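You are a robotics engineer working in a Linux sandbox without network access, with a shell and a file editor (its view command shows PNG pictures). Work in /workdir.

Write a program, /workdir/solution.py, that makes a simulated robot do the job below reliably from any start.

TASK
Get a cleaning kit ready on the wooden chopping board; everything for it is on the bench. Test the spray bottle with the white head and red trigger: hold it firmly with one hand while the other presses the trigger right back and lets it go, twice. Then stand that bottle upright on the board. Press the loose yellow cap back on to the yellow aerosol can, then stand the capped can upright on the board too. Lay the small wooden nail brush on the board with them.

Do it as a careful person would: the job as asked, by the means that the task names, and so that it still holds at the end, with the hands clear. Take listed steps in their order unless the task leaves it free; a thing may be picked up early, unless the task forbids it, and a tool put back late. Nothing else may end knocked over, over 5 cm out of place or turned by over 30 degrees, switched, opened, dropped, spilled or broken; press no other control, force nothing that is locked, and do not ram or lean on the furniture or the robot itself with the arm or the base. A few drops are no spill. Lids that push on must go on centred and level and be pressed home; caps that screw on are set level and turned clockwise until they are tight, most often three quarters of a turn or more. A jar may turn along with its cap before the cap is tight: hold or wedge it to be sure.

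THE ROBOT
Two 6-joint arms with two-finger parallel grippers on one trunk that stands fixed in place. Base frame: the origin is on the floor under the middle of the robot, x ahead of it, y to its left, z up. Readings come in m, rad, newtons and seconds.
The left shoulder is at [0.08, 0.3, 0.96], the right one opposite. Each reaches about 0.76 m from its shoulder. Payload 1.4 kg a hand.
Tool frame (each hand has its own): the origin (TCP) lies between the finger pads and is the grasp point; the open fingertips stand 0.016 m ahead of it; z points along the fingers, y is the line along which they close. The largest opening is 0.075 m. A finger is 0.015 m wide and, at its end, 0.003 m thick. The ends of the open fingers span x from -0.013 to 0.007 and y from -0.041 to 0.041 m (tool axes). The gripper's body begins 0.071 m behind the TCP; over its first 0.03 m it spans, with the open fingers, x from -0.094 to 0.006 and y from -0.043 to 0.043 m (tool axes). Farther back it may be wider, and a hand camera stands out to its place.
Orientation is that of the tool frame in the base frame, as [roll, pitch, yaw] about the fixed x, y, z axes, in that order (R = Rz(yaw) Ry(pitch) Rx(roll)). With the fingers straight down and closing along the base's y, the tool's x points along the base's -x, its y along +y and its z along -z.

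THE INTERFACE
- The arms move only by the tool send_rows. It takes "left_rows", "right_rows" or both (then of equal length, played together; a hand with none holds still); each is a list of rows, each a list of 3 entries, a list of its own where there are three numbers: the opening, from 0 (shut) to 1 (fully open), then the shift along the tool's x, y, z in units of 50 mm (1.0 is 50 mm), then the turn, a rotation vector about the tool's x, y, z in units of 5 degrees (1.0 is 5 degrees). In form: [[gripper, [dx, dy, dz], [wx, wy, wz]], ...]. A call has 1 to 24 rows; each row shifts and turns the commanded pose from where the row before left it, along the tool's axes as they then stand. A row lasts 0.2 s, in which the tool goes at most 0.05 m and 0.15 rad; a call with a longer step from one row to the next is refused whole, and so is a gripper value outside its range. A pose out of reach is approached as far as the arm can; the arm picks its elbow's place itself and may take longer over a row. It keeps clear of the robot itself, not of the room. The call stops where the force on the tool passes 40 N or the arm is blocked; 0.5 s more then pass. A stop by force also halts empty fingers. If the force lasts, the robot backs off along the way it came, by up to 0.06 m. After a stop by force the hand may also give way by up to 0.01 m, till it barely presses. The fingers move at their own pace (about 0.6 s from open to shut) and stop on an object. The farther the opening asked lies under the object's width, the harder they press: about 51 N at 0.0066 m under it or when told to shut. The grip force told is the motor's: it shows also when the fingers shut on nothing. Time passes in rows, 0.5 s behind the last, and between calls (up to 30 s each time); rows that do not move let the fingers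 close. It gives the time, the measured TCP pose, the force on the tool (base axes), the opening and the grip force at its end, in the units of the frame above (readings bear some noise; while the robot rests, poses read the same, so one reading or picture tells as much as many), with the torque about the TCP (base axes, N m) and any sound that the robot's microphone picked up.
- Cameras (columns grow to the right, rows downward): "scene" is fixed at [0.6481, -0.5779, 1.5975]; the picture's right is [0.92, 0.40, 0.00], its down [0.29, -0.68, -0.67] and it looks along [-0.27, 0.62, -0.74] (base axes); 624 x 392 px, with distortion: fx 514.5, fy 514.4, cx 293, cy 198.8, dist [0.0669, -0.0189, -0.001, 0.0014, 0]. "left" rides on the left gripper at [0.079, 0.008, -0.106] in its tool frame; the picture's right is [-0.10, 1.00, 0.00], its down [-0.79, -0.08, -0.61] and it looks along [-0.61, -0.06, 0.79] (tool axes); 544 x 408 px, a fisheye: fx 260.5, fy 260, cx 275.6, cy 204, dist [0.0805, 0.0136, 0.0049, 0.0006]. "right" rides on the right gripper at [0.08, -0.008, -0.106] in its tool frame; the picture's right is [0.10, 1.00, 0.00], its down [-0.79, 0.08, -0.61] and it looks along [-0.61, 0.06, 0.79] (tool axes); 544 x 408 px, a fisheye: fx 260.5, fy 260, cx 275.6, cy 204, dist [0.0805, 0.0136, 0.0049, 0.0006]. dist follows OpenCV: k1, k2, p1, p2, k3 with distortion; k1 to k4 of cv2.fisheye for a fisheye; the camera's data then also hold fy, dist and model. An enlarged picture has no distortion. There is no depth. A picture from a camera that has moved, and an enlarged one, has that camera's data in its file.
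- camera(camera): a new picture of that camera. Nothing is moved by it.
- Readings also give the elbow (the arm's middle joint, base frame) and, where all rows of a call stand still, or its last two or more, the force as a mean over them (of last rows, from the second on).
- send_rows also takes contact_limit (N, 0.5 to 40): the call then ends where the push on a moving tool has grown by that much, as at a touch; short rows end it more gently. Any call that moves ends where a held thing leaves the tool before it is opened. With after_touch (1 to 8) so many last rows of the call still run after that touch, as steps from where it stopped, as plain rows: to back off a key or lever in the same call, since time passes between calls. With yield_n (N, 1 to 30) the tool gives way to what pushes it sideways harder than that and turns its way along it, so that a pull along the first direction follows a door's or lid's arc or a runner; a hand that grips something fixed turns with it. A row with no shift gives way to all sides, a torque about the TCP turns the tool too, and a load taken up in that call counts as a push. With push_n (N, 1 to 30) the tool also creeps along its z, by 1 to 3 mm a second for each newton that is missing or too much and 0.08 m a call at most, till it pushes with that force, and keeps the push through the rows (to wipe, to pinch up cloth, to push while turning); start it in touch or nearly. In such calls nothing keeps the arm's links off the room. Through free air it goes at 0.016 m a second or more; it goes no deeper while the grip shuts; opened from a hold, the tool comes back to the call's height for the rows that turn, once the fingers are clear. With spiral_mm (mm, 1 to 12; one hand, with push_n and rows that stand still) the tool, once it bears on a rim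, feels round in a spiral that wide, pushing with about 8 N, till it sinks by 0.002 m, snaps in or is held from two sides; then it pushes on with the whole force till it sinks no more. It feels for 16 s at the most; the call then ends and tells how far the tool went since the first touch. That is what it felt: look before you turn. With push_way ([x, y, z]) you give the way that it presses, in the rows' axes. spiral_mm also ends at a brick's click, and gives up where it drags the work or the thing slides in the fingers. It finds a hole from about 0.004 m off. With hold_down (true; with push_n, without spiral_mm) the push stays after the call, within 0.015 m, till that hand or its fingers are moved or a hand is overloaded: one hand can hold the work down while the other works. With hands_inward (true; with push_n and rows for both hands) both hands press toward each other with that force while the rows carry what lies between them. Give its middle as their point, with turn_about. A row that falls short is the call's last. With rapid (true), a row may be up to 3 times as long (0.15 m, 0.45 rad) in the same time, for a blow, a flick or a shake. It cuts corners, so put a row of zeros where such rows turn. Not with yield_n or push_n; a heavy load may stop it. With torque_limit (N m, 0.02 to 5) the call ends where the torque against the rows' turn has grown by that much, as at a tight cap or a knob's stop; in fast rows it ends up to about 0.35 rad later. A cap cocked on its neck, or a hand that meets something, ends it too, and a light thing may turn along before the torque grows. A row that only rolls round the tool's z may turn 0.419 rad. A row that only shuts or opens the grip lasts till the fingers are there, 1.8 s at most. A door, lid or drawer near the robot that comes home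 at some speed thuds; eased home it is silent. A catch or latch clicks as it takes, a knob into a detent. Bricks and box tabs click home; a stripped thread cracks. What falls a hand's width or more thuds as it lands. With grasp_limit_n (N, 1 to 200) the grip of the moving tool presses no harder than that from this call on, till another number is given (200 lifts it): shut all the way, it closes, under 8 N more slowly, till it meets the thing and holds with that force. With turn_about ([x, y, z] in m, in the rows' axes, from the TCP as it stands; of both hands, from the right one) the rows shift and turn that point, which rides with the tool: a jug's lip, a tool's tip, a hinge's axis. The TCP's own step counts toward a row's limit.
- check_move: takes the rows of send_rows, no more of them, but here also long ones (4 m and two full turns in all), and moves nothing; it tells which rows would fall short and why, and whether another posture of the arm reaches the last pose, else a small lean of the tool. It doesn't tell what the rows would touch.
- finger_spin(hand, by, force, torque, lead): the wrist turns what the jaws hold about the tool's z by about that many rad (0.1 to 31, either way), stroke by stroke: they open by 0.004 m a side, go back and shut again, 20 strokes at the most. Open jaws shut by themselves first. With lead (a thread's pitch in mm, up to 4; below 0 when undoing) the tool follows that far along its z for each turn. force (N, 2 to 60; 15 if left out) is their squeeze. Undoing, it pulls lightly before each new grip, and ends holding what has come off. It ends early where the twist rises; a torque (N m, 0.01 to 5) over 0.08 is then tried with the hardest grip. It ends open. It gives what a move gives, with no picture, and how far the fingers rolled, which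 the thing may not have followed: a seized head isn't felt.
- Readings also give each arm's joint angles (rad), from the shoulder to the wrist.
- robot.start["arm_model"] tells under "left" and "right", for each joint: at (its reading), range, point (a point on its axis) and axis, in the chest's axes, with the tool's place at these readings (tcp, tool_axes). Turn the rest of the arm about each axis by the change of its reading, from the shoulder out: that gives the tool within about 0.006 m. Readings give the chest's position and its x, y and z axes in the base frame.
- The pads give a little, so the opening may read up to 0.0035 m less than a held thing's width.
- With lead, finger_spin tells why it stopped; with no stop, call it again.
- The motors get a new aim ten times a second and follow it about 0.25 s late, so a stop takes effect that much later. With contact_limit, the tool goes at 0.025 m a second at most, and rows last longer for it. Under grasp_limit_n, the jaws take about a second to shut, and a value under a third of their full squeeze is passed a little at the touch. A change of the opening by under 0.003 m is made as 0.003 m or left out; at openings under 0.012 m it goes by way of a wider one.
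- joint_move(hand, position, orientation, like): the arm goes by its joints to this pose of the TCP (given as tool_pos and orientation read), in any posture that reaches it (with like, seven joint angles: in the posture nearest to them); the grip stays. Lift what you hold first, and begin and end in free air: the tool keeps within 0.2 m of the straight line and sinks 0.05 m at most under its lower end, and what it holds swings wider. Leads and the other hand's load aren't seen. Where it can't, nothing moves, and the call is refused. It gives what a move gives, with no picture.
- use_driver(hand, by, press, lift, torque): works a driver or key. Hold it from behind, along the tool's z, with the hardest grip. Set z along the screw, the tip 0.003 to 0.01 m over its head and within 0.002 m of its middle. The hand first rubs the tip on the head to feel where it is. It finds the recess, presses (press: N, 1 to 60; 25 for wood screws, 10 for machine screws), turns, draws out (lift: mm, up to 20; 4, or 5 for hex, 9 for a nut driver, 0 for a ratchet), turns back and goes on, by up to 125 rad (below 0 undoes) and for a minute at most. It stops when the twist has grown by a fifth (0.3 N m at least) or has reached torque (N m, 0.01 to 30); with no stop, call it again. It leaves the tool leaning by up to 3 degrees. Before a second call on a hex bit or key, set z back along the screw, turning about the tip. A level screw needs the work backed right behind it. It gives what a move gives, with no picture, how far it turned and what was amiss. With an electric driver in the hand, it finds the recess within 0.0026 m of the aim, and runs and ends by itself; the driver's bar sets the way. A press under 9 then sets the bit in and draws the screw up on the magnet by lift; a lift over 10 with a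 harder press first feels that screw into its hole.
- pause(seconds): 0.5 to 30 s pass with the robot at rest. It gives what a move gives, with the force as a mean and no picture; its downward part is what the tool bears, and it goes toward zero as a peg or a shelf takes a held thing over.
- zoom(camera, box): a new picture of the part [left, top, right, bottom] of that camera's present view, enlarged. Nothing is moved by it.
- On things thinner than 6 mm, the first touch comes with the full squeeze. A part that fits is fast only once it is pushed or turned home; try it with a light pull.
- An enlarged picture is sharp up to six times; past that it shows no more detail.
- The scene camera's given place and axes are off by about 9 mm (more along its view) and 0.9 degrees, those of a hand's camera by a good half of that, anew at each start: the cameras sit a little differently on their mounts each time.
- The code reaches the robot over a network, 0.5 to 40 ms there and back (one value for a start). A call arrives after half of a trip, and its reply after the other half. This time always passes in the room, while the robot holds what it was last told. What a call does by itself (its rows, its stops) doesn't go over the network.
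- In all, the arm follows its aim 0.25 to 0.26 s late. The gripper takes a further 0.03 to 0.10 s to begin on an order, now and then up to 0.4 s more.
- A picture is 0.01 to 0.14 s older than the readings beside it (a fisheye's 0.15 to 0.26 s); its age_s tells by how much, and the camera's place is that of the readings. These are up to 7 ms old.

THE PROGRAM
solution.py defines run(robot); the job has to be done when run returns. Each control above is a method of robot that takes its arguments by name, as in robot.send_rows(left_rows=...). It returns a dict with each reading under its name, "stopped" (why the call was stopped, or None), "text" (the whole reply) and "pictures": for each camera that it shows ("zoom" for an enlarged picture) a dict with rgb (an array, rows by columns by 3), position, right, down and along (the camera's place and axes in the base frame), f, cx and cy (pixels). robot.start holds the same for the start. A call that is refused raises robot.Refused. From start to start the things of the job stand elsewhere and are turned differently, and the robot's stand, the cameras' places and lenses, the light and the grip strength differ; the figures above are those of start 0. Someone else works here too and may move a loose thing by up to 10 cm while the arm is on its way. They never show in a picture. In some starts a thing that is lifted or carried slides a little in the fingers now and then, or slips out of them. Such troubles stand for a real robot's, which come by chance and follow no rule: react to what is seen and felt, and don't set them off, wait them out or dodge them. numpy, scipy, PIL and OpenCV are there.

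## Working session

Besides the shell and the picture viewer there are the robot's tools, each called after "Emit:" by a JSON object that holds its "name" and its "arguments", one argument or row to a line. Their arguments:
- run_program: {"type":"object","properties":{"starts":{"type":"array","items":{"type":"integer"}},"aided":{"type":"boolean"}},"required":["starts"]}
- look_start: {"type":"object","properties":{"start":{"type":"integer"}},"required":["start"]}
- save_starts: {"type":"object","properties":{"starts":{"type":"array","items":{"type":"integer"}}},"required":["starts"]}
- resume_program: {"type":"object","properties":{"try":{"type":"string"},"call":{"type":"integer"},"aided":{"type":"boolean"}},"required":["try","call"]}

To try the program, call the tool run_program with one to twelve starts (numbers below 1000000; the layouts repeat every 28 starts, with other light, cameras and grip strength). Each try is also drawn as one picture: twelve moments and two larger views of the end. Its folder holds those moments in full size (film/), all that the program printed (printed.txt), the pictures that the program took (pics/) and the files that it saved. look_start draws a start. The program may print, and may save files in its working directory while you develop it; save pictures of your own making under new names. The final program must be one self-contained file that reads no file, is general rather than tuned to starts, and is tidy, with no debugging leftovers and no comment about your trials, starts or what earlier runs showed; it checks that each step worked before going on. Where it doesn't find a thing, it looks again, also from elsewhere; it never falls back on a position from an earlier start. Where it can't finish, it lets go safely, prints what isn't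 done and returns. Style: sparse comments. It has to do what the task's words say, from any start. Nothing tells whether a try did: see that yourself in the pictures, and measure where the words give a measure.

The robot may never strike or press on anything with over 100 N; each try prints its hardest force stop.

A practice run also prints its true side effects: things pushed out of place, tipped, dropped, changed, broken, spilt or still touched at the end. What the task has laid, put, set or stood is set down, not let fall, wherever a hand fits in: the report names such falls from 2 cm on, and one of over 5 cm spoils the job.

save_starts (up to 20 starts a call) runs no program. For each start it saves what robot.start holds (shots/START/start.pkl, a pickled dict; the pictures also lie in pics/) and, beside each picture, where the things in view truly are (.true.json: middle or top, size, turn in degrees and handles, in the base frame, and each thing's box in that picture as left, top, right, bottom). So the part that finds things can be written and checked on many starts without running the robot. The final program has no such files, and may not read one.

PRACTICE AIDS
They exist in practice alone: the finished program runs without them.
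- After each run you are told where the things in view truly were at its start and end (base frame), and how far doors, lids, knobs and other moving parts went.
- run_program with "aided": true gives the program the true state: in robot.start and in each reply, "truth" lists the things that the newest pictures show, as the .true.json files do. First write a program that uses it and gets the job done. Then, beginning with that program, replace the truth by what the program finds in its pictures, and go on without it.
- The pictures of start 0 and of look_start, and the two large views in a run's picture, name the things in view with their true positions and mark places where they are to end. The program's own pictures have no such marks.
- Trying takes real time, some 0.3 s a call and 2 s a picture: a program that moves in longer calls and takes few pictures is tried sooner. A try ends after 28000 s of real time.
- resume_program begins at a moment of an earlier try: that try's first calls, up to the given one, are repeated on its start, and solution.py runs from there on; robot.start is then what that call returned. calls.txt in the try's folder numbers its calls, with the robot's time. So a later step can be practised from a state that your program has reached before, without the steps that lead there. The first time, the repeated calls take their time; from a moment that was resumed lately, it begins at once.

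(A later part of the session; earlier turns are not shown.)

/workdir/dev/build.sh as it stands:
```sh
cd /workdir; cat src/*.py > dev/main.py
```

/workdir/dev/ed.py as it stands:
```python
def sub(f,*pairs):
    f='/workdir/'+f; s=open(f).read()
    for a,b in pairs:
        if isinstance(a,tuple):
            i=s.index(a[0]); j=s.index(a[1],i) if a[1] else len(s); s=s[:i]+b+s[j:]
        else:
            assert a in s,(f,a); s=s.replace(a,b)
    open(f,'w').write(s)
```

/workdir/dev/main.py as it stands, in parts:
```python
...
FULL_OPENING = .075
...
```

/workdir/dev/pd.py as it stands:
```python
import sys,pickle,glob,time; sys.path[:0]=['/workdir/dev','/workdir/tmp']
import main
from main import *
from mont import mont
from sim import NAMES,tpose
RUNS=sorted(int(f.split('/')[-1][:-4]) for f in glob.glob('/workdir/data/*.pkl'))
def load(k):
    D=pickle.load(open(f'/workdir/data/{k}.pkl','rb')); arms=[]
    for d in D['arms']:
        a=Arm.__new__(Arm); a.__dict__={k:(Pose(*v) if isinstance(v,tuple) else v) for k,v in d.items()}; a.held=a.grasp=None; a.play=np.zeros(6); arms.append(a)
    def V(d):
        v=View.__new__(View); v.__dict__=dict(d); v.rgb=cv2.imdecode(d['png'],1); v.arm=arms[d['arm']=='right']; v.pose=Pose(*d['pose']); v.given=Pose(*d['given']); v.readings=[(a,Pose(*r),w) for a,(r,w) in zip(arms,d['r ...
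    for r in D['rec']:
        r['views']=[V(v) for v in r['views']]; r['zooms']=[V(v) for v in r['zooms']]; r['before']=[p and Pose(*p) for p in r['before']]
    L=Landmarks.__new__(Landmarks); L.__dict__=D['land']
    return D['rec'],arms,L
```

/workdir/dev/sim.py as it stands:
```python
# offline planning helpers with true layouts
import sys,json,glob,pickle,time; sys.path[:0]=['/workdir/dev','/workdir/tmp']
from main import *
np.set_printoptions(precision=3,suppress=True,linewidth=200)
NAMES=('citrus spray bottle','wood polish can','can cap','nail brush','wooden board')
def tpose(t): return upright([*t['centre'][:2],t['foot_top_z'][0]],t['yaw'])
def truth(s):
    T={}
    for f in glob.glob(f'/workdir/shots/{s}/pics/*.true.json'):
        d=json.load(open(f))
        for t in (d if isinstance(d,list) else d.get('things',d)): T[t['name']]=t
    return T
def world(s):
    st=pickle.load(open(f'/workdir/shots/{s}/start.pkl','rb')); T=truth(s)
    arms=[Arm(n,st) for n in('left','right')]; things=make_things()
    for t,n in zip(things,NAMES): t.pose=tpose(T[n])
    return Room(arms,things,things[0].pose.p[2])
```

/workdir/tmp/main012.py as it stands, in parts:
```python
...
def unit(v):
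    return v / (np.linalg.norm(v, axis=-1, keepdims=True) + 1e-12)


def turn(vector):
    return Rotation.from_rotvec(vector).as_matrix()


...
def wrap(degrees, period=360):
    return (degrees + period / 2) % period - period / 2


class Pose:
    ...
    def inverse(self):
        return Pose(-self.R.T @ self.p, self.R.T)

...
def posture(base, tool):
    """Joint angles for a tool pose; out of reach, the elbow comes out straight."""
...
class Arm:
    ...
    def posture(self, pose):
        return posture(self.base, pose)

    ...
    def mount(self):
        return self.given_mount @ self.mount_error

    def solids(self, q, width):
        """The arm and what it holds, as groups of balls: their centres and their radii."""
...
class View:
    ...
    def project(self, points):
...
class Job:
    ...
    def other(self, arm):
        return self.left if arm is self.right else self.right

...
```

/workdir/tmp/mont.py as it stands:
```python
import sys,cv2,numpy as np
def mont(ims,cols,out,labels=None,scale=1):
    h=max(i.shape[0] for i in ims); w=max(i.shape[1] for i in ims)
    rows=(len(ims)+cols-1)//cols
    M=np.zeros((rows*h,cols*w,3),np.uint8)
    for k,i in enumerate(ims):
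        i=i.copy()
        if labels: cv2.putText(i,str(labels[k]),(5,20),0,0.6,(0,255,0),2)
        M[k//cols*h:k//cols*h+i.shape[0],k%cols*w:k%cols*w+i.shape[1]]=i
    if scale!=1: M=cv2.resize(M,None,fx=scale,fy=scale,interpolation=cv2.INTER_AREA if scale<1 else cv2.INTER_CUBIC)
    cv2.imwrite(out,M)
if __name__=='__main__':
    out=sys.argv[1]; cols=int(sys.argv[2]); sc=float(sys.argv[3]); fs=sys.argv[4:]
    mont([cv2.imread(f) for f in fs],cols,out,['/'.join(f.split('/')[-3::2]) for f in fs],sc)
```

View /workdir/tmp/m0.png

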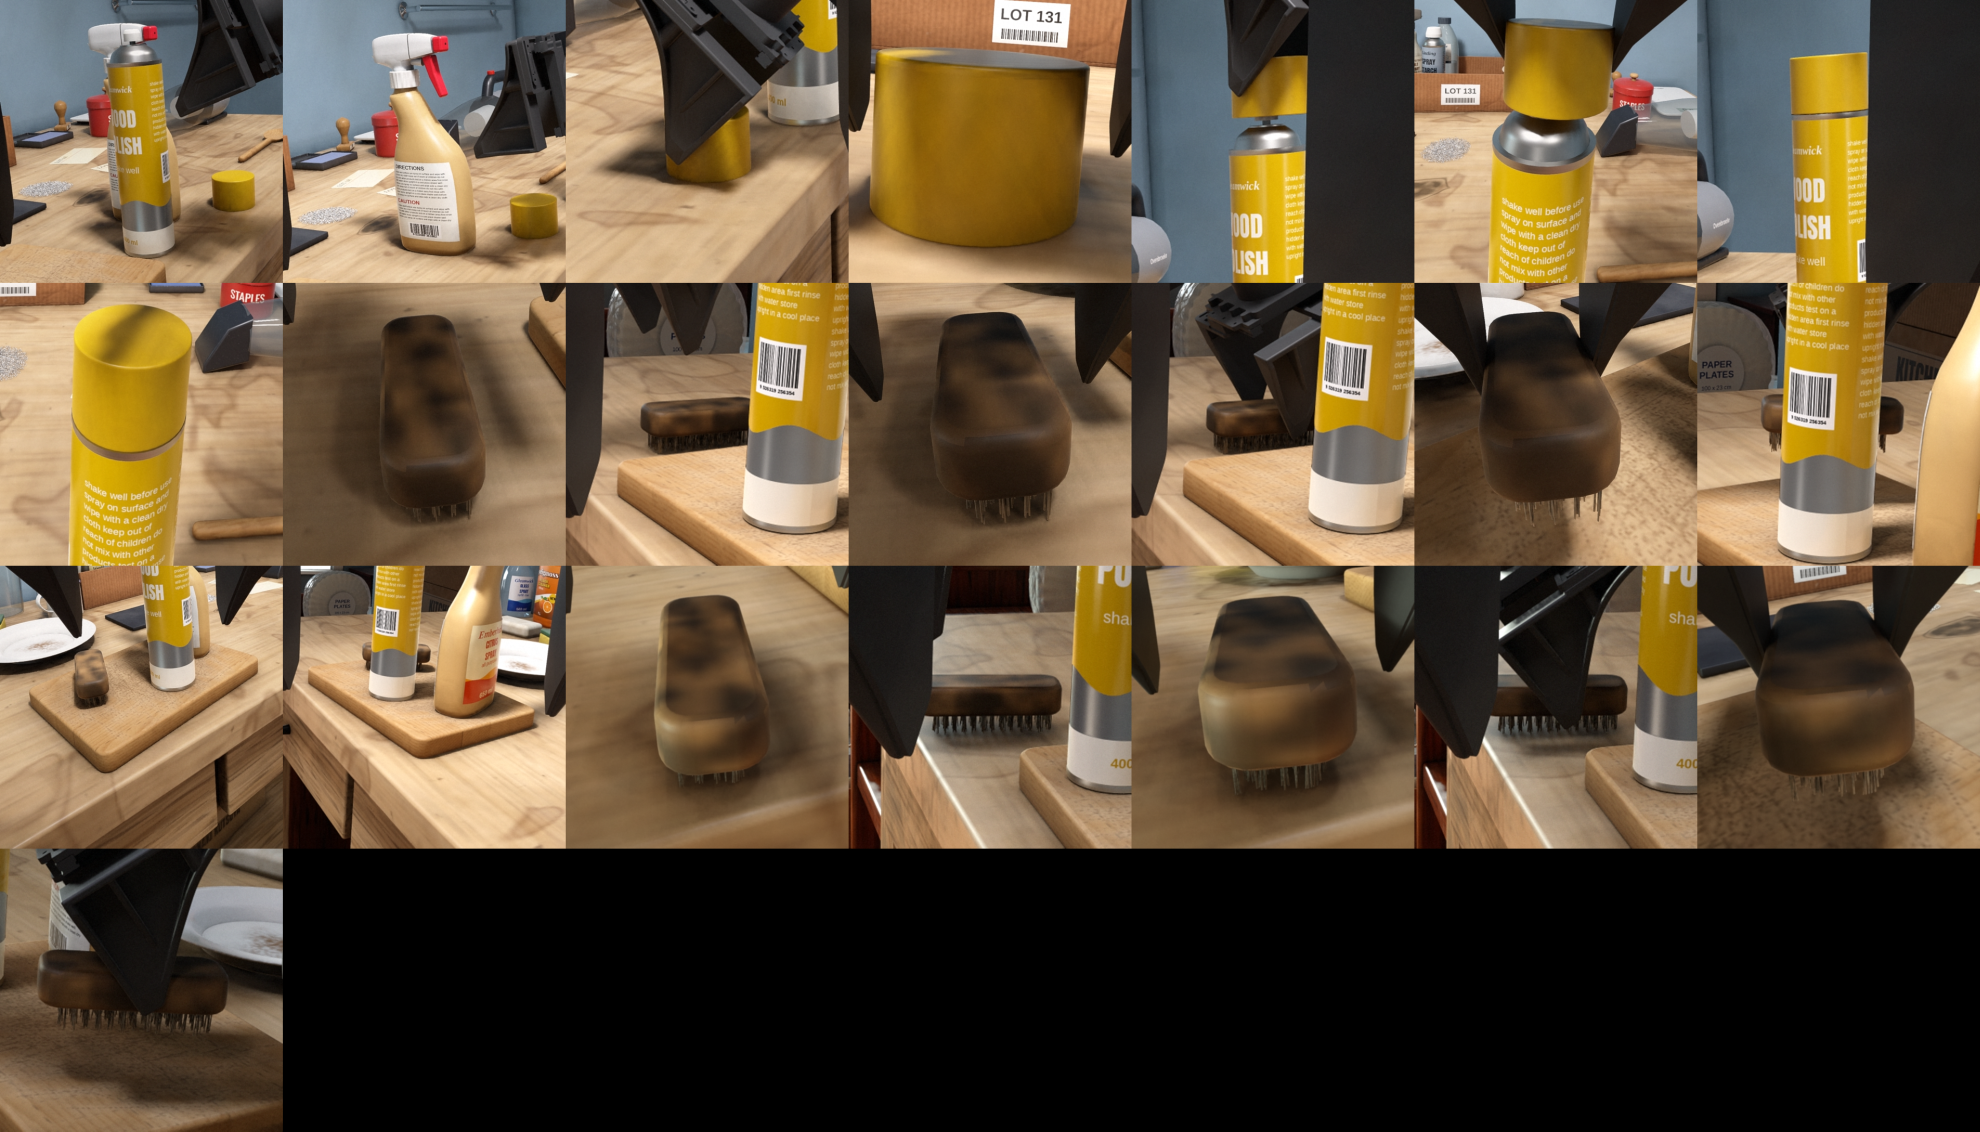

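```bash
cd /workdir && cat > src/b_things.py <<'E'


# ---------------------------------------------------------------- things

BOARD_TOP = .022
CAP_SEAT = .204

# How strongly a colour shows: weights of log red, green and blue, and the least and the most that counts.
COLOURS = {"yellow": ([-1.5, 3, -1.5], .3, 1.5), "red": ([2, -3, 1], .3, 1.5), "tan": ([1, 0, -1], -.3, .4),
           "white": ([.4, 0, .6], 0, 9), "brown": ([0, -.5, -1], -9, 0), "wood": ([7, -4, -2.5], -9, 9),
           "any": ([0, 0, 0], 0, 0)}


def tint(colour, shades):
    weights, least, most = COLOURS[colour]
    return np.clip(shades @ np.float32(weights), least, most)


def outside(a, b):
    return np.hypot(np.maximum(a, 0), np.maximum(b, 0)) + np.minimum(np.maximum(a, b), 0)


class Part:
    """A solid given by its level sections: height, least x, greatest x and half width, in mm."""

    def __init__(self, colour, roundness, *sections, ends=(True, True)):
        self.colour, self.roundness = colour, roundness
        self.z, low, high, wide = np.array(sections, float).T / 1000
        self.sections = (low + high) / 2, (high - low) / 2, wide
        angles = (np.arange(96) + .5) * np.pi / 48
        ring = np.array([(1 - roundness) * np.sign(v) + roundness * v for v in (np.cos(angles), np.sin(angles))])
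        lengths = np.hypot(*(ring - np.roll(ring, 1, axis=1)) * [[self.sections[1].max()], [wide.max()]])
        spaced = np.linspace(0, lengths.sum(), int(np.clip(lengths.sum() / .004, 16, 120)), endpoint=False)
        u, v = (np.interp(spaced, np.cumsum(lengths), side, period=lengths.sum()) for side in ring)
        z = np.unique(np.hstack([np.linspace(a, b, int((b - a) / .004) + 2) for a, b in zip(self.z, self.z[1:])]))
        x, long, wide = self.section(z[:, None])
        self.rings = rings = np.stack(np.broadcast_arrays(x + long * u, wide * v, z[:, None]), axis=-1)

        along = np.roll(rings, -1, axis=1) - rings
        sides = unit(np.cross(along[1:] + along[:-1], np.diff(rings + along / 2, axis=0)))
        faces = np.concatenate([sides[:1], sides, sides[-1:]])
        faces[0], faces[-1] = -Z if ends[0] else faces[0], Z if ends[1] else faces[-1]
        self.edges = np.concatenate([rings + along / 2, (rings[1:] + rings[:-1]) / 2]).reshape(-1, 3)
        self.faces = np.concatenate([faces[:-1], sides, faces[1:], np.roll(sides, 1, axis=1)]).reshape(2, -1, 3)

    def section(self, z):
        return [np.interp(z, self.z, values) for values in self.sections]

    def level_distance(self, x, y, z):
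        middle, long, wide = self.section(z)
        corner = self.roundness * np.minimum(long, wide)
        return outside(np.abs(x - middle) - long + corner, np.abs(y) - wide + corner) - corner

    def distance(self, points):
        x, y, z = np.moveaxis(points, -1, 0)
        return outside(self.level_distance(x, y, z), np.maximum(self.z[0] - z, z - self.z[-1]))

    def outline(self, eye):
        """Points on the silhouette and on creases as an eye sees them, their normals, and which are silhouette."""
        away = (self.faces * (self.edges - eye)).sum(axis=2)
        silhouette = away[0] * away[1] < 0
        on = silhouette | ((self.faces.prod(axis=0).sum(axis=1) < .3) & (away[0] < 0))
        normals = (self.faces[0].T * away[1] - self.faces[1].T * away[0]) * np.sign(away[1])
        return self.edges[on], unit(normals.T[on]), silhouette[on]


class Thing:
    """Its origin is the middle of its foot; it looks the same after a turn by its period."""

    def __init__(self, name, parts, period, weight=0.0, middle=0.0, width=0.0, squeeze=200):
        self.name, self.period, self.weight, self.middle = name, period, weight, middle * Z
        self.width, self.squeeze, self.opening = width, squeeze, min(width + .02, FULL_OPENING)
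        self.pose = None
        self.build(parts)

    def build(self, parts):
        self.parts = parts
        self.shell = np.vstack([part.rings[[*range(0, len(part.rings) - 3, 7), -1], ::4].reshape(-1, 3)
                                for part in parts if len(part.rings) > 3])

    def distance(self, points, pose=None):
        local = (pose or self.pose).local(points)
        distance = np.linalg.norm(local - np.clip(local, self.shell.min(axis=0), self.shell.max(axis=0)), axis=-1)
        near = distance < .05
        distance[near] = np.min([part.distance(local[near]) for part in self.parts], axis=0)
        return distance

    def outline(self, pose, eye):
        """The unhidden edges for an eye: points, outward normals, and the colours inside."""
        eye = pose.local(eye)
        edges = [(points, normals, np.where(silhouette, part.colour, "any")) for part in self.parts if part.colour
                 for points, normals, silhouette in [part.outline(eye)]]
        points, normals, colours = map(np.concatenate, zip(*edges))
        gaps = self.distance(points + np.geomspace(.001, .1, 12)[:, None, None] * unit(eye - points), Pose())
        seen = gaps.min(axis=0) > np.minimum(gaps[0], 0) - .0015
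        return pose(points[seen]), normals[seen] @ pose.R.T, colours[seen]


def turned(colour, *profile, **options):
    return Part(colour, 1, *[(z, -radius, radius, radius) for z, radius in profile], **options)


BOTTLE = [Part("tan", .8, (0, -43, 43, 25), (4, -45, 45, 27), (88, -45, 45, 27), (108, -40.5, 41.5, 25),
               (118, -32.5, 38.5, 23), (128, -23.5, 34.5, 21), (138, -14.5, 33.5, 19), (148, -7.5, 34.5, 17),
               (158, -2.5, 38.5, 16.5), (173, 5.5, 42.5, 16), (180, 9.5, 36.5, 13.5)),
          Part("white", 1, (183, 7.5, 39.5, 16), (202, 7.5, 39.5, 16)),
          Part("white", .4, (215, -19.5, 57, 14), (241, -19.5, 52, 12)),
          Part("red", .3, (218, -31.5, -20.5, 8), (235, -31.5, -20.5, 8)),
          Part("red", .3, (173, -27.5, -21.5, 6), (197, -19.5, -11.5, 6), (216, -16.5, -5.5, 6))]
CAN = [turned("white", (0, 28), (28, 28)), turned("any", (28, 28), (62, 28), ends=(False, False)),
       turned("yellow", (62, 28), (195, 28), ends=(False, True)),
       turned("any", (195, 28), (199, 28), (200, 24.5), (218, 13), ends=(False, True)),
       turned("white", (221, 8.5), (233, 8.5))]
CAP = [turned("yellow", (0, 28.5), (40, 28))]
CAPPED_CAN = CAN[:3] + [turned("yellow", (204, 28.5), (244, 28))]
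BRUSH = [Part(None, .3, (0, -43, 43, 14), (14, -43, 43, 14)),
         Part("brown", .35, (14, -46.5, 46.5, 17), (16, -47.5, 47.5, 18), (30, -47.5, 47.5, 18), (34, -44, 44, 14))]
BOARD = [Part("wood", .1, (0, -130, 130, 90), (22, -130, 130, 90))]


def make_things():
    return (Thing("spray bottle", BOTTLE, 360, 2.2, .07, .052, squeeze=30), Thing("can", CAN, 0, 3.3, .1, .055),
            Thing("cap", CAP, 0, .1, .02, .055, squeeze=15), Thing("nail brush", BRUSH, 180, .4, .02, .035),
            Thing("board", BOARD, 180))
E
cat > src/e_eyes.py <<'E'


# ---------------------------------------------------------------- seeing

STANDING = [.005, .005, .0015, .004, .004, .08]  # how far a thing may lie from where it is expected (m, rad)
IN_HAND = [.005, .005, .007, .06, .06, .06]


class Sight:
    """A view as it shows one thing: whatever else may stand before that thing is blanked out."""

    def __init__(self, view, thing, things, near=None):
        self.view, eye = view, view.pose.p
        limit = np.inf if near is None else np.linalg.norm(near - eye)
        others = [(other.pose(other.shell), np.zeros(1)) for other in things
                  if other is not thing and other.pose and other.weight]
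        mask = np.uint8(np.linalg.norm(np.indices(view.size).T - view.centre, axis=2) > view.fisheye * 315 + (not view.fisheye) * 9999)
        around = unit(np.array(list(product((-1, 0, 1), repeat=3))))
        for centres, radii in view.solids + others:
            points = (centres[:, None] + (radii[:, None, None] + .002) * around).reshape(-1, 3)
            points = points[unit(view.pose.local(points))[:, 2] > .05]
            if len(points) and np.linalg.norm(points - eye, axis=1).min() < limit:
                cv2.fillConvexPoly(mask, cv2.convexHull(np.int32(view.project(points))), 1)
        self.shades = np.log(cv2.GaussianBlur(np.float32(view.rgb), (0, 0), .8) + 10)
        self.shades[cv2.dilate(mask, np.ones((5, 5))) > 0] = np.nan

    def sample(self, pixels):
        return cv2.remap(self.shades, np.float32(pixels), None, cv2.INTER_LINEAR, borderValue=[np.nan] * 3)

    def crossings(self, thing, pose, offsets):
        """Lines across a thing's outline: their middles and directions, and the evidence for an edge along them."""
        points, normals, colours = thing.outline(pose, self.view.pose.p)
        pixels = self.view.project(points[:, None] + offsets[:, None] * normals[:, None])
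        step = np.gradient(pixels, axis=1)
        inner, outer = (self.sample(pixels + side * (.7 * step + unit(step))) for side in (-1, 1))
        change = inner - outer
        evidence = np.log1p(np.linalg.norm(change - .6 * change.mean(axis=2, keepdims=True), axis=2) / .04)
        for colour in set(colours):
            of = colours == colour
            evidence[of] += np.arcsinh((tint(colour, inner[of]) - tint(colour, outer[of])) / .2)
        seen = np.isfinite(evidence[:, len(offsets) // 2]) & (np.isfinite(evidence).mean(axis=1) > .6)
        evidence = evidence[seen]
        return points[seen], normals[seen], np.nan_to_num(evidence - np.nanmean(evidence, axis=1, keepdims=True))


def fit(thing, expected, sights, spread, pivot=None):
    """Moves a thing's outline on to the edges in the pictures. Each picture may be a little shifted or blurred."""
    pose, moved = expected, np.zeros(6)
    pivot = expected.p if pivot is None else pivot
    for reach in (.02, .012, .007, .005):
        offsets = np.linspace(-reach, reach, 41)
        by_pose, by_sight, spreads, evidence, grain = [], [], [spread], [], []
        for sight in sights:
            points, normals, along = sight.crossings(thing, pose, offsets)
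            camera = sight.view.pose
            distance = np.linalg.norm(pivot - camera.p)
            by_pose.append(np.c_[normals, np.cross(points - pivot, normals)])
            by_sight.append(np.c_[normals, np.ones(len(points))])
            spreads.append([.0003 + .004 * distance] * 3 + [.0003 + .001 * distance])
            evidence.append(along)
        J, spreads = np.c_[np.vstack(by_pose), block_diag(*by_sight)], np.concatenate(spreads)
        odds = np.exp(1.5 * np.vstack(evidence))
        change = np.zeros(len(spreads))
        for blur in np.geomspace(.3, .12, 8) * reach:
            apart = offsets - (J @ change)[:, None]
            window = np.exp(-.5 * (apart / blur) ** 2) * reach / blur / 50
            total = (odds * window).sum(axis=1) + 1 + .3 * odds.mean(axis=1)
            weight = .15 / blur ** 2 * J.T / total
            change += np.linalg.solve(.7 * weight * (odds * window).sum(axis=1) @ J + np.diag(spreads ** -2),
                                      weight @ (odds * window * apart).sum(axis=1)
                                      - (change + np.pad(moved, (0, len(change) - 6))) / spreads ** 2)
        moved += change[:6]
        pose = Pose(pivot + moved[:3], turn(moved[3:])) @ Pose(-pivot) @ expected
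    near = np.abs(offsets - (J @ change)[:, None]) < .001
    return pose, (np.vstack(evidence) * near).sum(axis=1) / 8
E
python - <<'E'
import sys; sys.path.insert(0,'/workdir/dev')
from ed import sub
sub('dev/pd.py',("for a,(r,w) in zip(arms,d['readings'])]; return v","for a,(r,w) in zip(arms,d['readings'])]\n        v.solids=[g for a,r,w in v.readings for g in a.solids(a.posture(v.pose@a.mount.inverse()) if a is v.arm else posture(a.given_base,r)+a.offsets,w)]; return v"))
E
cat >> dev/pd.py <<'E'
def draw(s,thing,pose,size=400,border=25,col=(0,255,0),more=()):
    v=s.view; px=v.project(pose(thing.shell)); lo=np.clip(px.min(0)-border,0,v.size-20); hi=np.clip(px.max(0)+border,20,v.size); c=(lo+hi)/2; k=size/(hi-lo).max()
    im=v.rgb[...,::-1].copy(); m=np.isnan(s.shades[...,0]); im[m]=im[m]*.6+[100,0,40]
    A=np.array([[-k,0,size/2+k*c[0]],[0,-k,size/2+k*c[1]]]); im=cv2.warpAffine(im,A,(size,size),flags=cv2.INTER_CUBIC)
    for P,cl in [*[(m,(0,0,255)) for m in more],(pose,col)]:
        for p in v.project(thing.outline(P,v.pose.p)[0]): cv2.circle(im,tuple(int(x*16) for x in np.clip(A@[*p,1],-99,999)),14,cl,-1,cv2.LINE_AA,4)
    return im
def setup(r):
    th=make_things()
    for t,n in zip(th,NAMES): t.pose=tpose(r['T'][n])
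    if r.get('capped'): th[1].build(CAPPED_CAN); th[2].pose=None
    return th
np.set_printoptions(precision=1,suppress=True,linewidth=200)
E
cat > tmp/a.py <<'E'
from pd import *
ims=[]; rng=np.random.default_rng(0)
for k in RUNS:
    rec,arms,L=load(k); r=rec[0]; th=setup(r); o=[]; t0=time.time()
    for t in th:
        S=[Sight(v,t,th,t.pose(t.middle)) for v in r['views']]
        p0=t.pose.moved([*rng.normal(0,.005,2),0],Z*rng.normal(0,.06))
        p,e=fit(t,p0,S,[.02,.02,.005,.004,.004,.2]); o+=[(p.p-t.pose.p)*1e3,round(wrap(p.yaw-t.pose.yaw),1) if t.period else '',round(e.mean(),2)]
        if k in(34,): ims+=[draw(S[i],t,p,320) for i in (3,9,13,14,19,20)]
    print(k,*o,round(time.time()-t0))
mont(ims,6,'tmp/m0.png')
E
dev/py tmp/a.py
```

```text
Traceback (most recent call last):
  File "/workdir/tmp/a.py", line 6, in <module>
    S=[Sight(v,t,th,t.pose(t.middle)) for v in r['views']]
       ~~~~~^^^^^^^^^^^^^^^^^^^^^^^^^
  File "/workdir/dev/main.py", line 800, in __init__
    cv2.fillConvexPoly(mask, cv2.convexHull(np.int32(view.project(points))), 1)
    ~~~~~~~~~~~~~~~~~~^^^^^^^^^^^^^^^^^^^^^^^^^^^^^^^^^^^^^^^^^^^^^^^^^^^^^^^^^
cv2.error: OpenCV(4.12.0) :-1: error: (-5:Bad argument) in function 'fillConvexPoly'
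> Overload resolution failed:
>  - Layout of the output array img is incompatible with cv::Mat
>  - Expected Ptr<cv::UMat> for argument 'img'
```

View /workdir/tmp/m0.png

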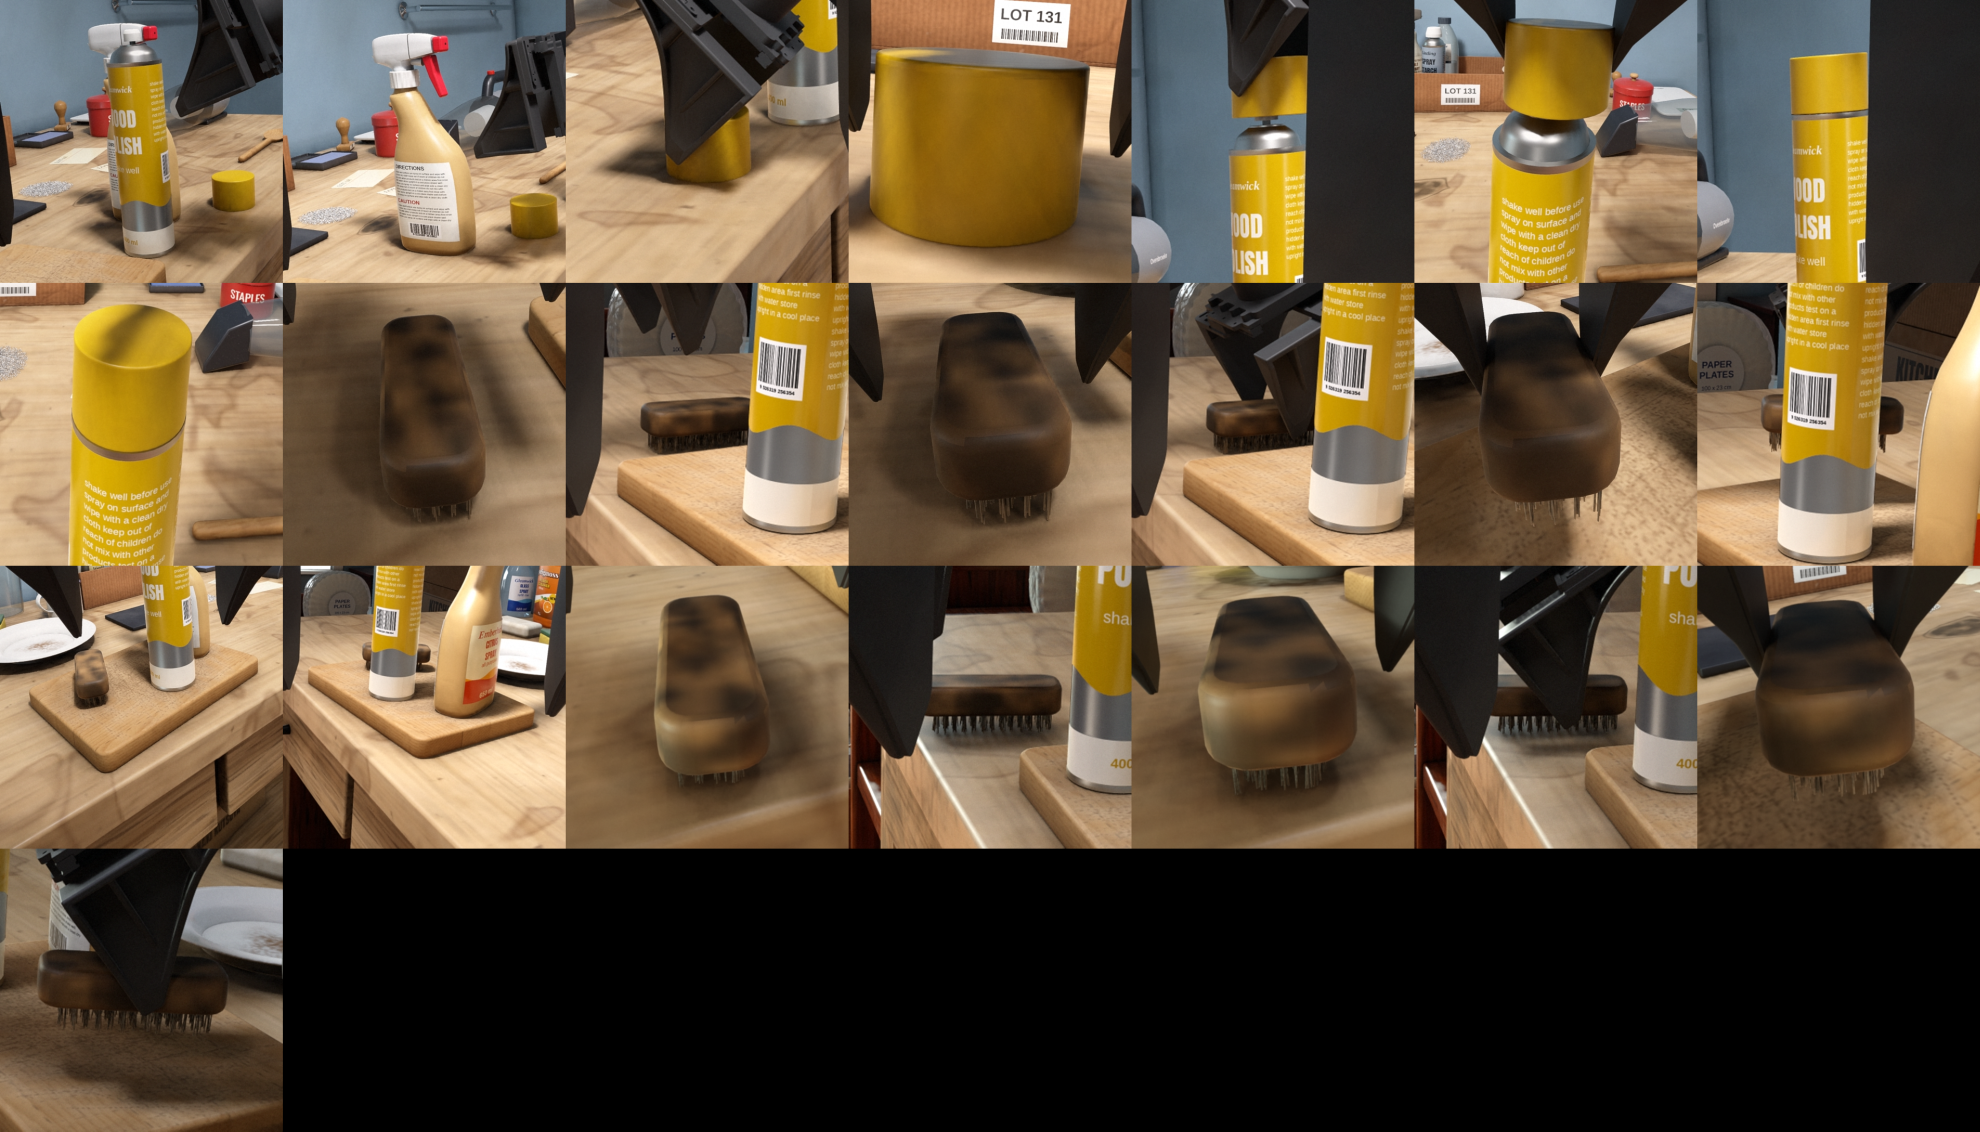

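```bash
cd /workdir && sed -i 's|^cd /workdir; |cd /workdir; rm -f tmp/m0.png; |' dev/py && python - <<'E'
import sys; sys.path.insert(0,'/workdir/dev')
from ed import sub
sub('src/e_eyes.py',(("        mask = np.uint8(np.linalg","        around"),"        mask = np.zeros(view.rgb.shape[:2], np.uint8)\n"))
E
dev/py tmp/a.py
```

```text
28 [ 2.1 -0.  -2.3] 1.3 0.51 [ 2.6 -2.3 -0.4]  0.66 [ 0.3  4.2 -0.1]  1.01 [ 1.4  6.3 -7.5] -2.3 0.95 [-4.6 -0.6 -3.4] 0.1 0.51 2
29 [ 0.9  0.8 -1.3] 0.8 0.68 [ 1.3 -1.2 -0.1]  0.56 [-0.2 -0.4 -2.6]  1.02 [-3.4 -9.3 -4.7] 0.8 0.57 [-0.9  0.6 -1.6] -0.0 0.53 2
30 [ 0.1 -2.7  1.4] 1.0 0.57 [-0.5 -2.4  2.9]  0.49 [-1.7 -3.   3.3]  1.2 [ -2.4 -11.6 -10.3] 7.3 0.85 [ 0.2 -2.3  0.1] -0.4 0.36 2
31 [ 0.8 -1.8 -1.3] 0.7 0.46 [ 2.9 -2.4 -0.2]  0.5 [-0.6  1.6 -1.1]  1.22 [ -1.6 -12.9  -5. ] 2.1 0.67 [-0.1 -1.9 -2.8] -0.1 0.39 2
33 [ 0.7 -1.3 -0.5] -1.3 0.68 [1.  1.3 1.6]  0.63 [-2.2  3.9 -0.3]  1.32 [ 2.9 -7.  -0.5] 0.5 0.54 [ 1.8 -1.8 -3.4] 0.1 0.61 2
34 [ 2.  -0.  -1.1] 1.8 0.63 [-0.5 -2.5  1.4]  0.64 [ 0.9 -1.9 -2.3]  1.13 [ 0.8  2.  -2.5] -6.7 0.79 [ 1.8 -1.  -3.1] 0.7 0.52 2
35 [ 0.6  0.5 -0.2] 1.3 0.53 [ 1.1 -1.4  0.9]  0.58 [-2.1  2.7 -0.5]  0.71 [  1.4   2.7 -10.1] -2.9 0.42 [ 0.4 -0.4 -1. ] 0.1 0.56 2
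36 [ 0.9 -0.4 -2.7] 2.3 0.7 [ 2.4  1.2 -1.8]  0.59 [-0.7  0.4 -1.3]  0.96 [  1.8  -8.1 -10.1] -1.4 0.66 [-0.5  0.3 -3.8] 0.1 0.59 2
37 [ 2.6  1.2 -1.5] -1.3 0.63 [0.2 0.8 1.2]  0.6 [-2.2  2.1 -1. ]  1.12 [-0.5 -9.8 -4.1] -1.5 0.85 [-1.3  2.6 -2.4] -0.6 0.74 2
38 [ 1.4  0.2 -0.6] 1.2 0.49 [-0.5  0.2  0.7]  0.47 [-3.4  0.1 -0.1]  0.66 [ -4.  -16.8  -6.6] -3.9 0.87 [-3.  -4.9 -1.6] -1.3 0.54 2
40 [ 1.3 -1.1 -1.3] -0.7 0.75 [0.3 0.6 1.5]  0.63 [-2.4  2.4 -0. ]  1.19 [ -4.7 -14.1  -6.6] -1.2 0.62 [ 7.1 -3.6  3.5] 0.1 0.4 2
42 [ 1.1 -1.7 -2. ] -0.4 0.64 [ 2.1 -1.4  0.4]  0.56 [0.2 4.6 0. ]  nan [ 1.6 -8.5 -4.8] -7.9 0.77 [ 2.1 -2.7  0.6] 1.7 0.49 2/workdir/tmp/a.py:8: RuntimeWarning: Mean of empty slice.
  p,e=fit(t,p0,S,[.02,.02,.005,.004,.004,.2]); o+=[(p.p-t.pose.p)*1e3,round(wrap(p.yaw-t.pose.yaw),1) if t.period else '',round(e.mean(),2)]
numpy/_core/_methods.py:144: RuntimeWarning: invalid value encountered in divide
  ret = ret.dtype.type(ret / rcount)
```

View /workdir/tmp/m0.png

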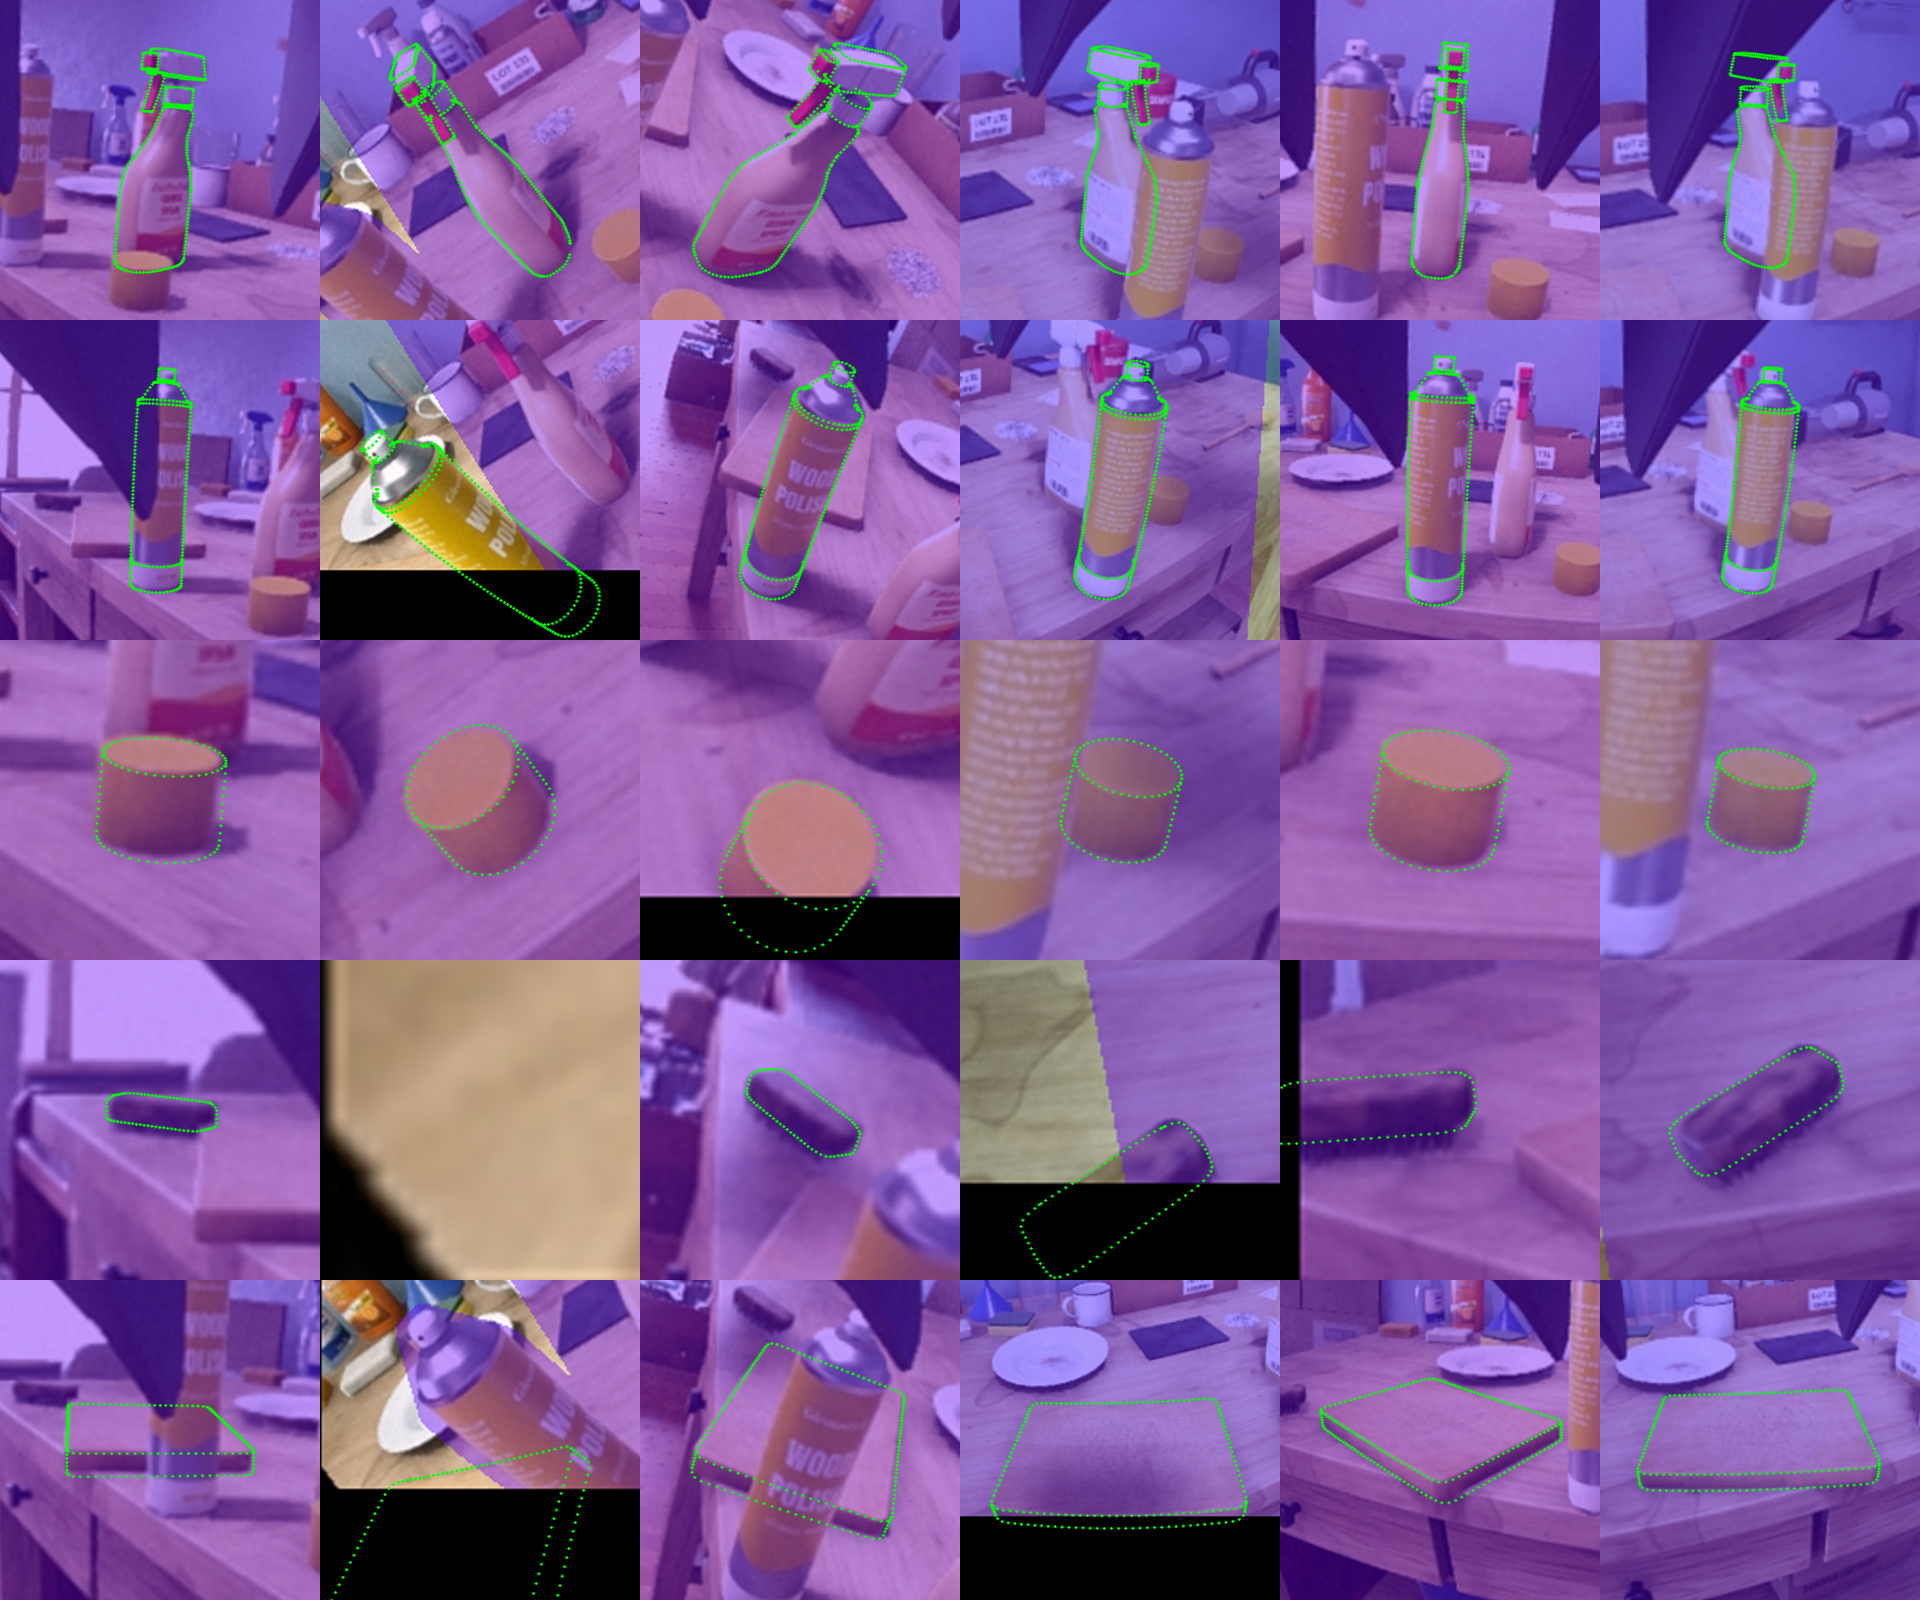

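```bash
cd /workdir && python - <<'E'
import sys; sys.path.insert(0,'/workdir/dev')
from ed import sub
sub('src/e_eyes.py',("points = points[unit(view.pose.local(points))[:, 2] > .05]","points = points[view.pose.local(points)[:, 2] > .025]"))
sub('tmp/a.py',("if k in(34,): ims+=[draw(S[i],t,p,320) for i in (3,9,13,14,19,20)]","if k in(34,) and t in th[3:]: ims+=[draw(S[i],t,p,300) for i in (0,3,13,19,20)]"),("mont(ims,6","mont(ims,5"))
E
dev/py tmp/a.py
```

```text
28 [ 1.3  0.9 -3.5] 1.0 0.49 [ 2.5 -0.5  0. ]  0.64 [ 1.3  3.1 -2.4]  0.96 [-1.9 -0.7 -3.6] 0.1 0.71 [-1.8  0.4 -2.9] 0.2 0.52 2
29 [ 0.5  1.4 -1.9] -0.4 0.52 [ 1.2 -0.4  0.1]  0.61 [ 0.3  1.4 -1.9]  1.0 [-0.7 -0.8 -2.5] 0.8 0.65 [-0.4  0.5 -2.1] -0.4 0.65 2
30 [ 0.1 -2.1  0.7] -0.2 0.44 [-0.  -2.   3.1]  0.53 [ 0.3 -1.4  0.9]  1.0 [ 3.3 -2.2 -8. ] 1.0 0.45 [-0.7 -3.4  0.9] 0.3 0.4 2
31 [ 0.5 -1.4 -2.4] -0.2 0.42 [ 2.6 -1.9 -0.6]  0.49 [ 1.2  0.2 -3. ]  0.9 [ 2.6 -1.7 -6.4] -0.7 0.56 [ 1.  -0.8 -2.6] -0.1 0.46 2
33 [ 0.1 -0.6 -1.2] -0.8 0.52 [0.7 0.4 1.4]  0.64 [-0.6  2.3 -1.5]  1.07 [ 3.6 -0.8 -7.9] -2.3 0.5 [ 1.3 -1.4 -2.8] -0.6 0.55 2
34 [ 2.   0.1 -2.2] 0.3 0.48 [ 0.4 -1.5  0.9]  0.7 [ 2.1  0.8 -2.4]  0.98 [-0.1  0.1 -2.4] 1.2 0.73 [ 1.8 -0.6 -2.8] -0.1 0.48 2
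35 [ 1.4  0.8 -0.9] 0.5 0.47 [2.1 0.5 0.5]  0.59 [ 2.4  2.4 -1.5]  0.93 [ 1.2  0.9 -6.9] 2.0 0.6 [ 1.9  0.1 -1.5] 0.0 0.56 2
36 [ 0.2 -0.1 -3.5] 0.8 0.49 [ 0.7 -3.4 -1.4]  0.54 [-0.6  0.6 -2.2]  0.96 [ 0.3 -2.3 -6. ] -0.4 0.68 [ 0.6 -1.5 -3.8] 0.1 0.66 2
37 [ 2.1  2.2 -1.8] -0.5 0.49 [1.2 2.4 0.9]  0.57 [ 1.3  2.9 -1.3]  1.02 [ 1.   0.3 -2.3] -0.5 0.83 [-0.1  0.9 -1.8] -0.2 0.62 2
38 [ 1.2  0.5 -1.1] 0.1 0.47 [0.8 0.9 0.8]  0.57 [ 1.3  1.7 -1.5]  1.08 [ 0.5 -1.7 -2.2] 0.1 0.73 [ 1.6 -0.4 -3. ] -0.5 0.52 2
40 [ 0.3 -0.9 -1.6] -0.8 0.55 [0.9 0.2 1. ]  0.71 [ 1.   0.4 -1.4]  1.01 [ 1.1 -2.8 -6.8] 0.9 0.67 [ 1.9 -2.  -3.2] 0.1 0.61 2
42 [ 0.4 -0.6 -1.8] -0.0 0.52 [0.4 0.3 0.4]  0.59 [ 1.6  2.  -2. ]  1.04 [ 3.  -0.7 -3.3] 1.0 0.72 [ 1.1 -1.7 -2.1] -0.1 0.62 2
```

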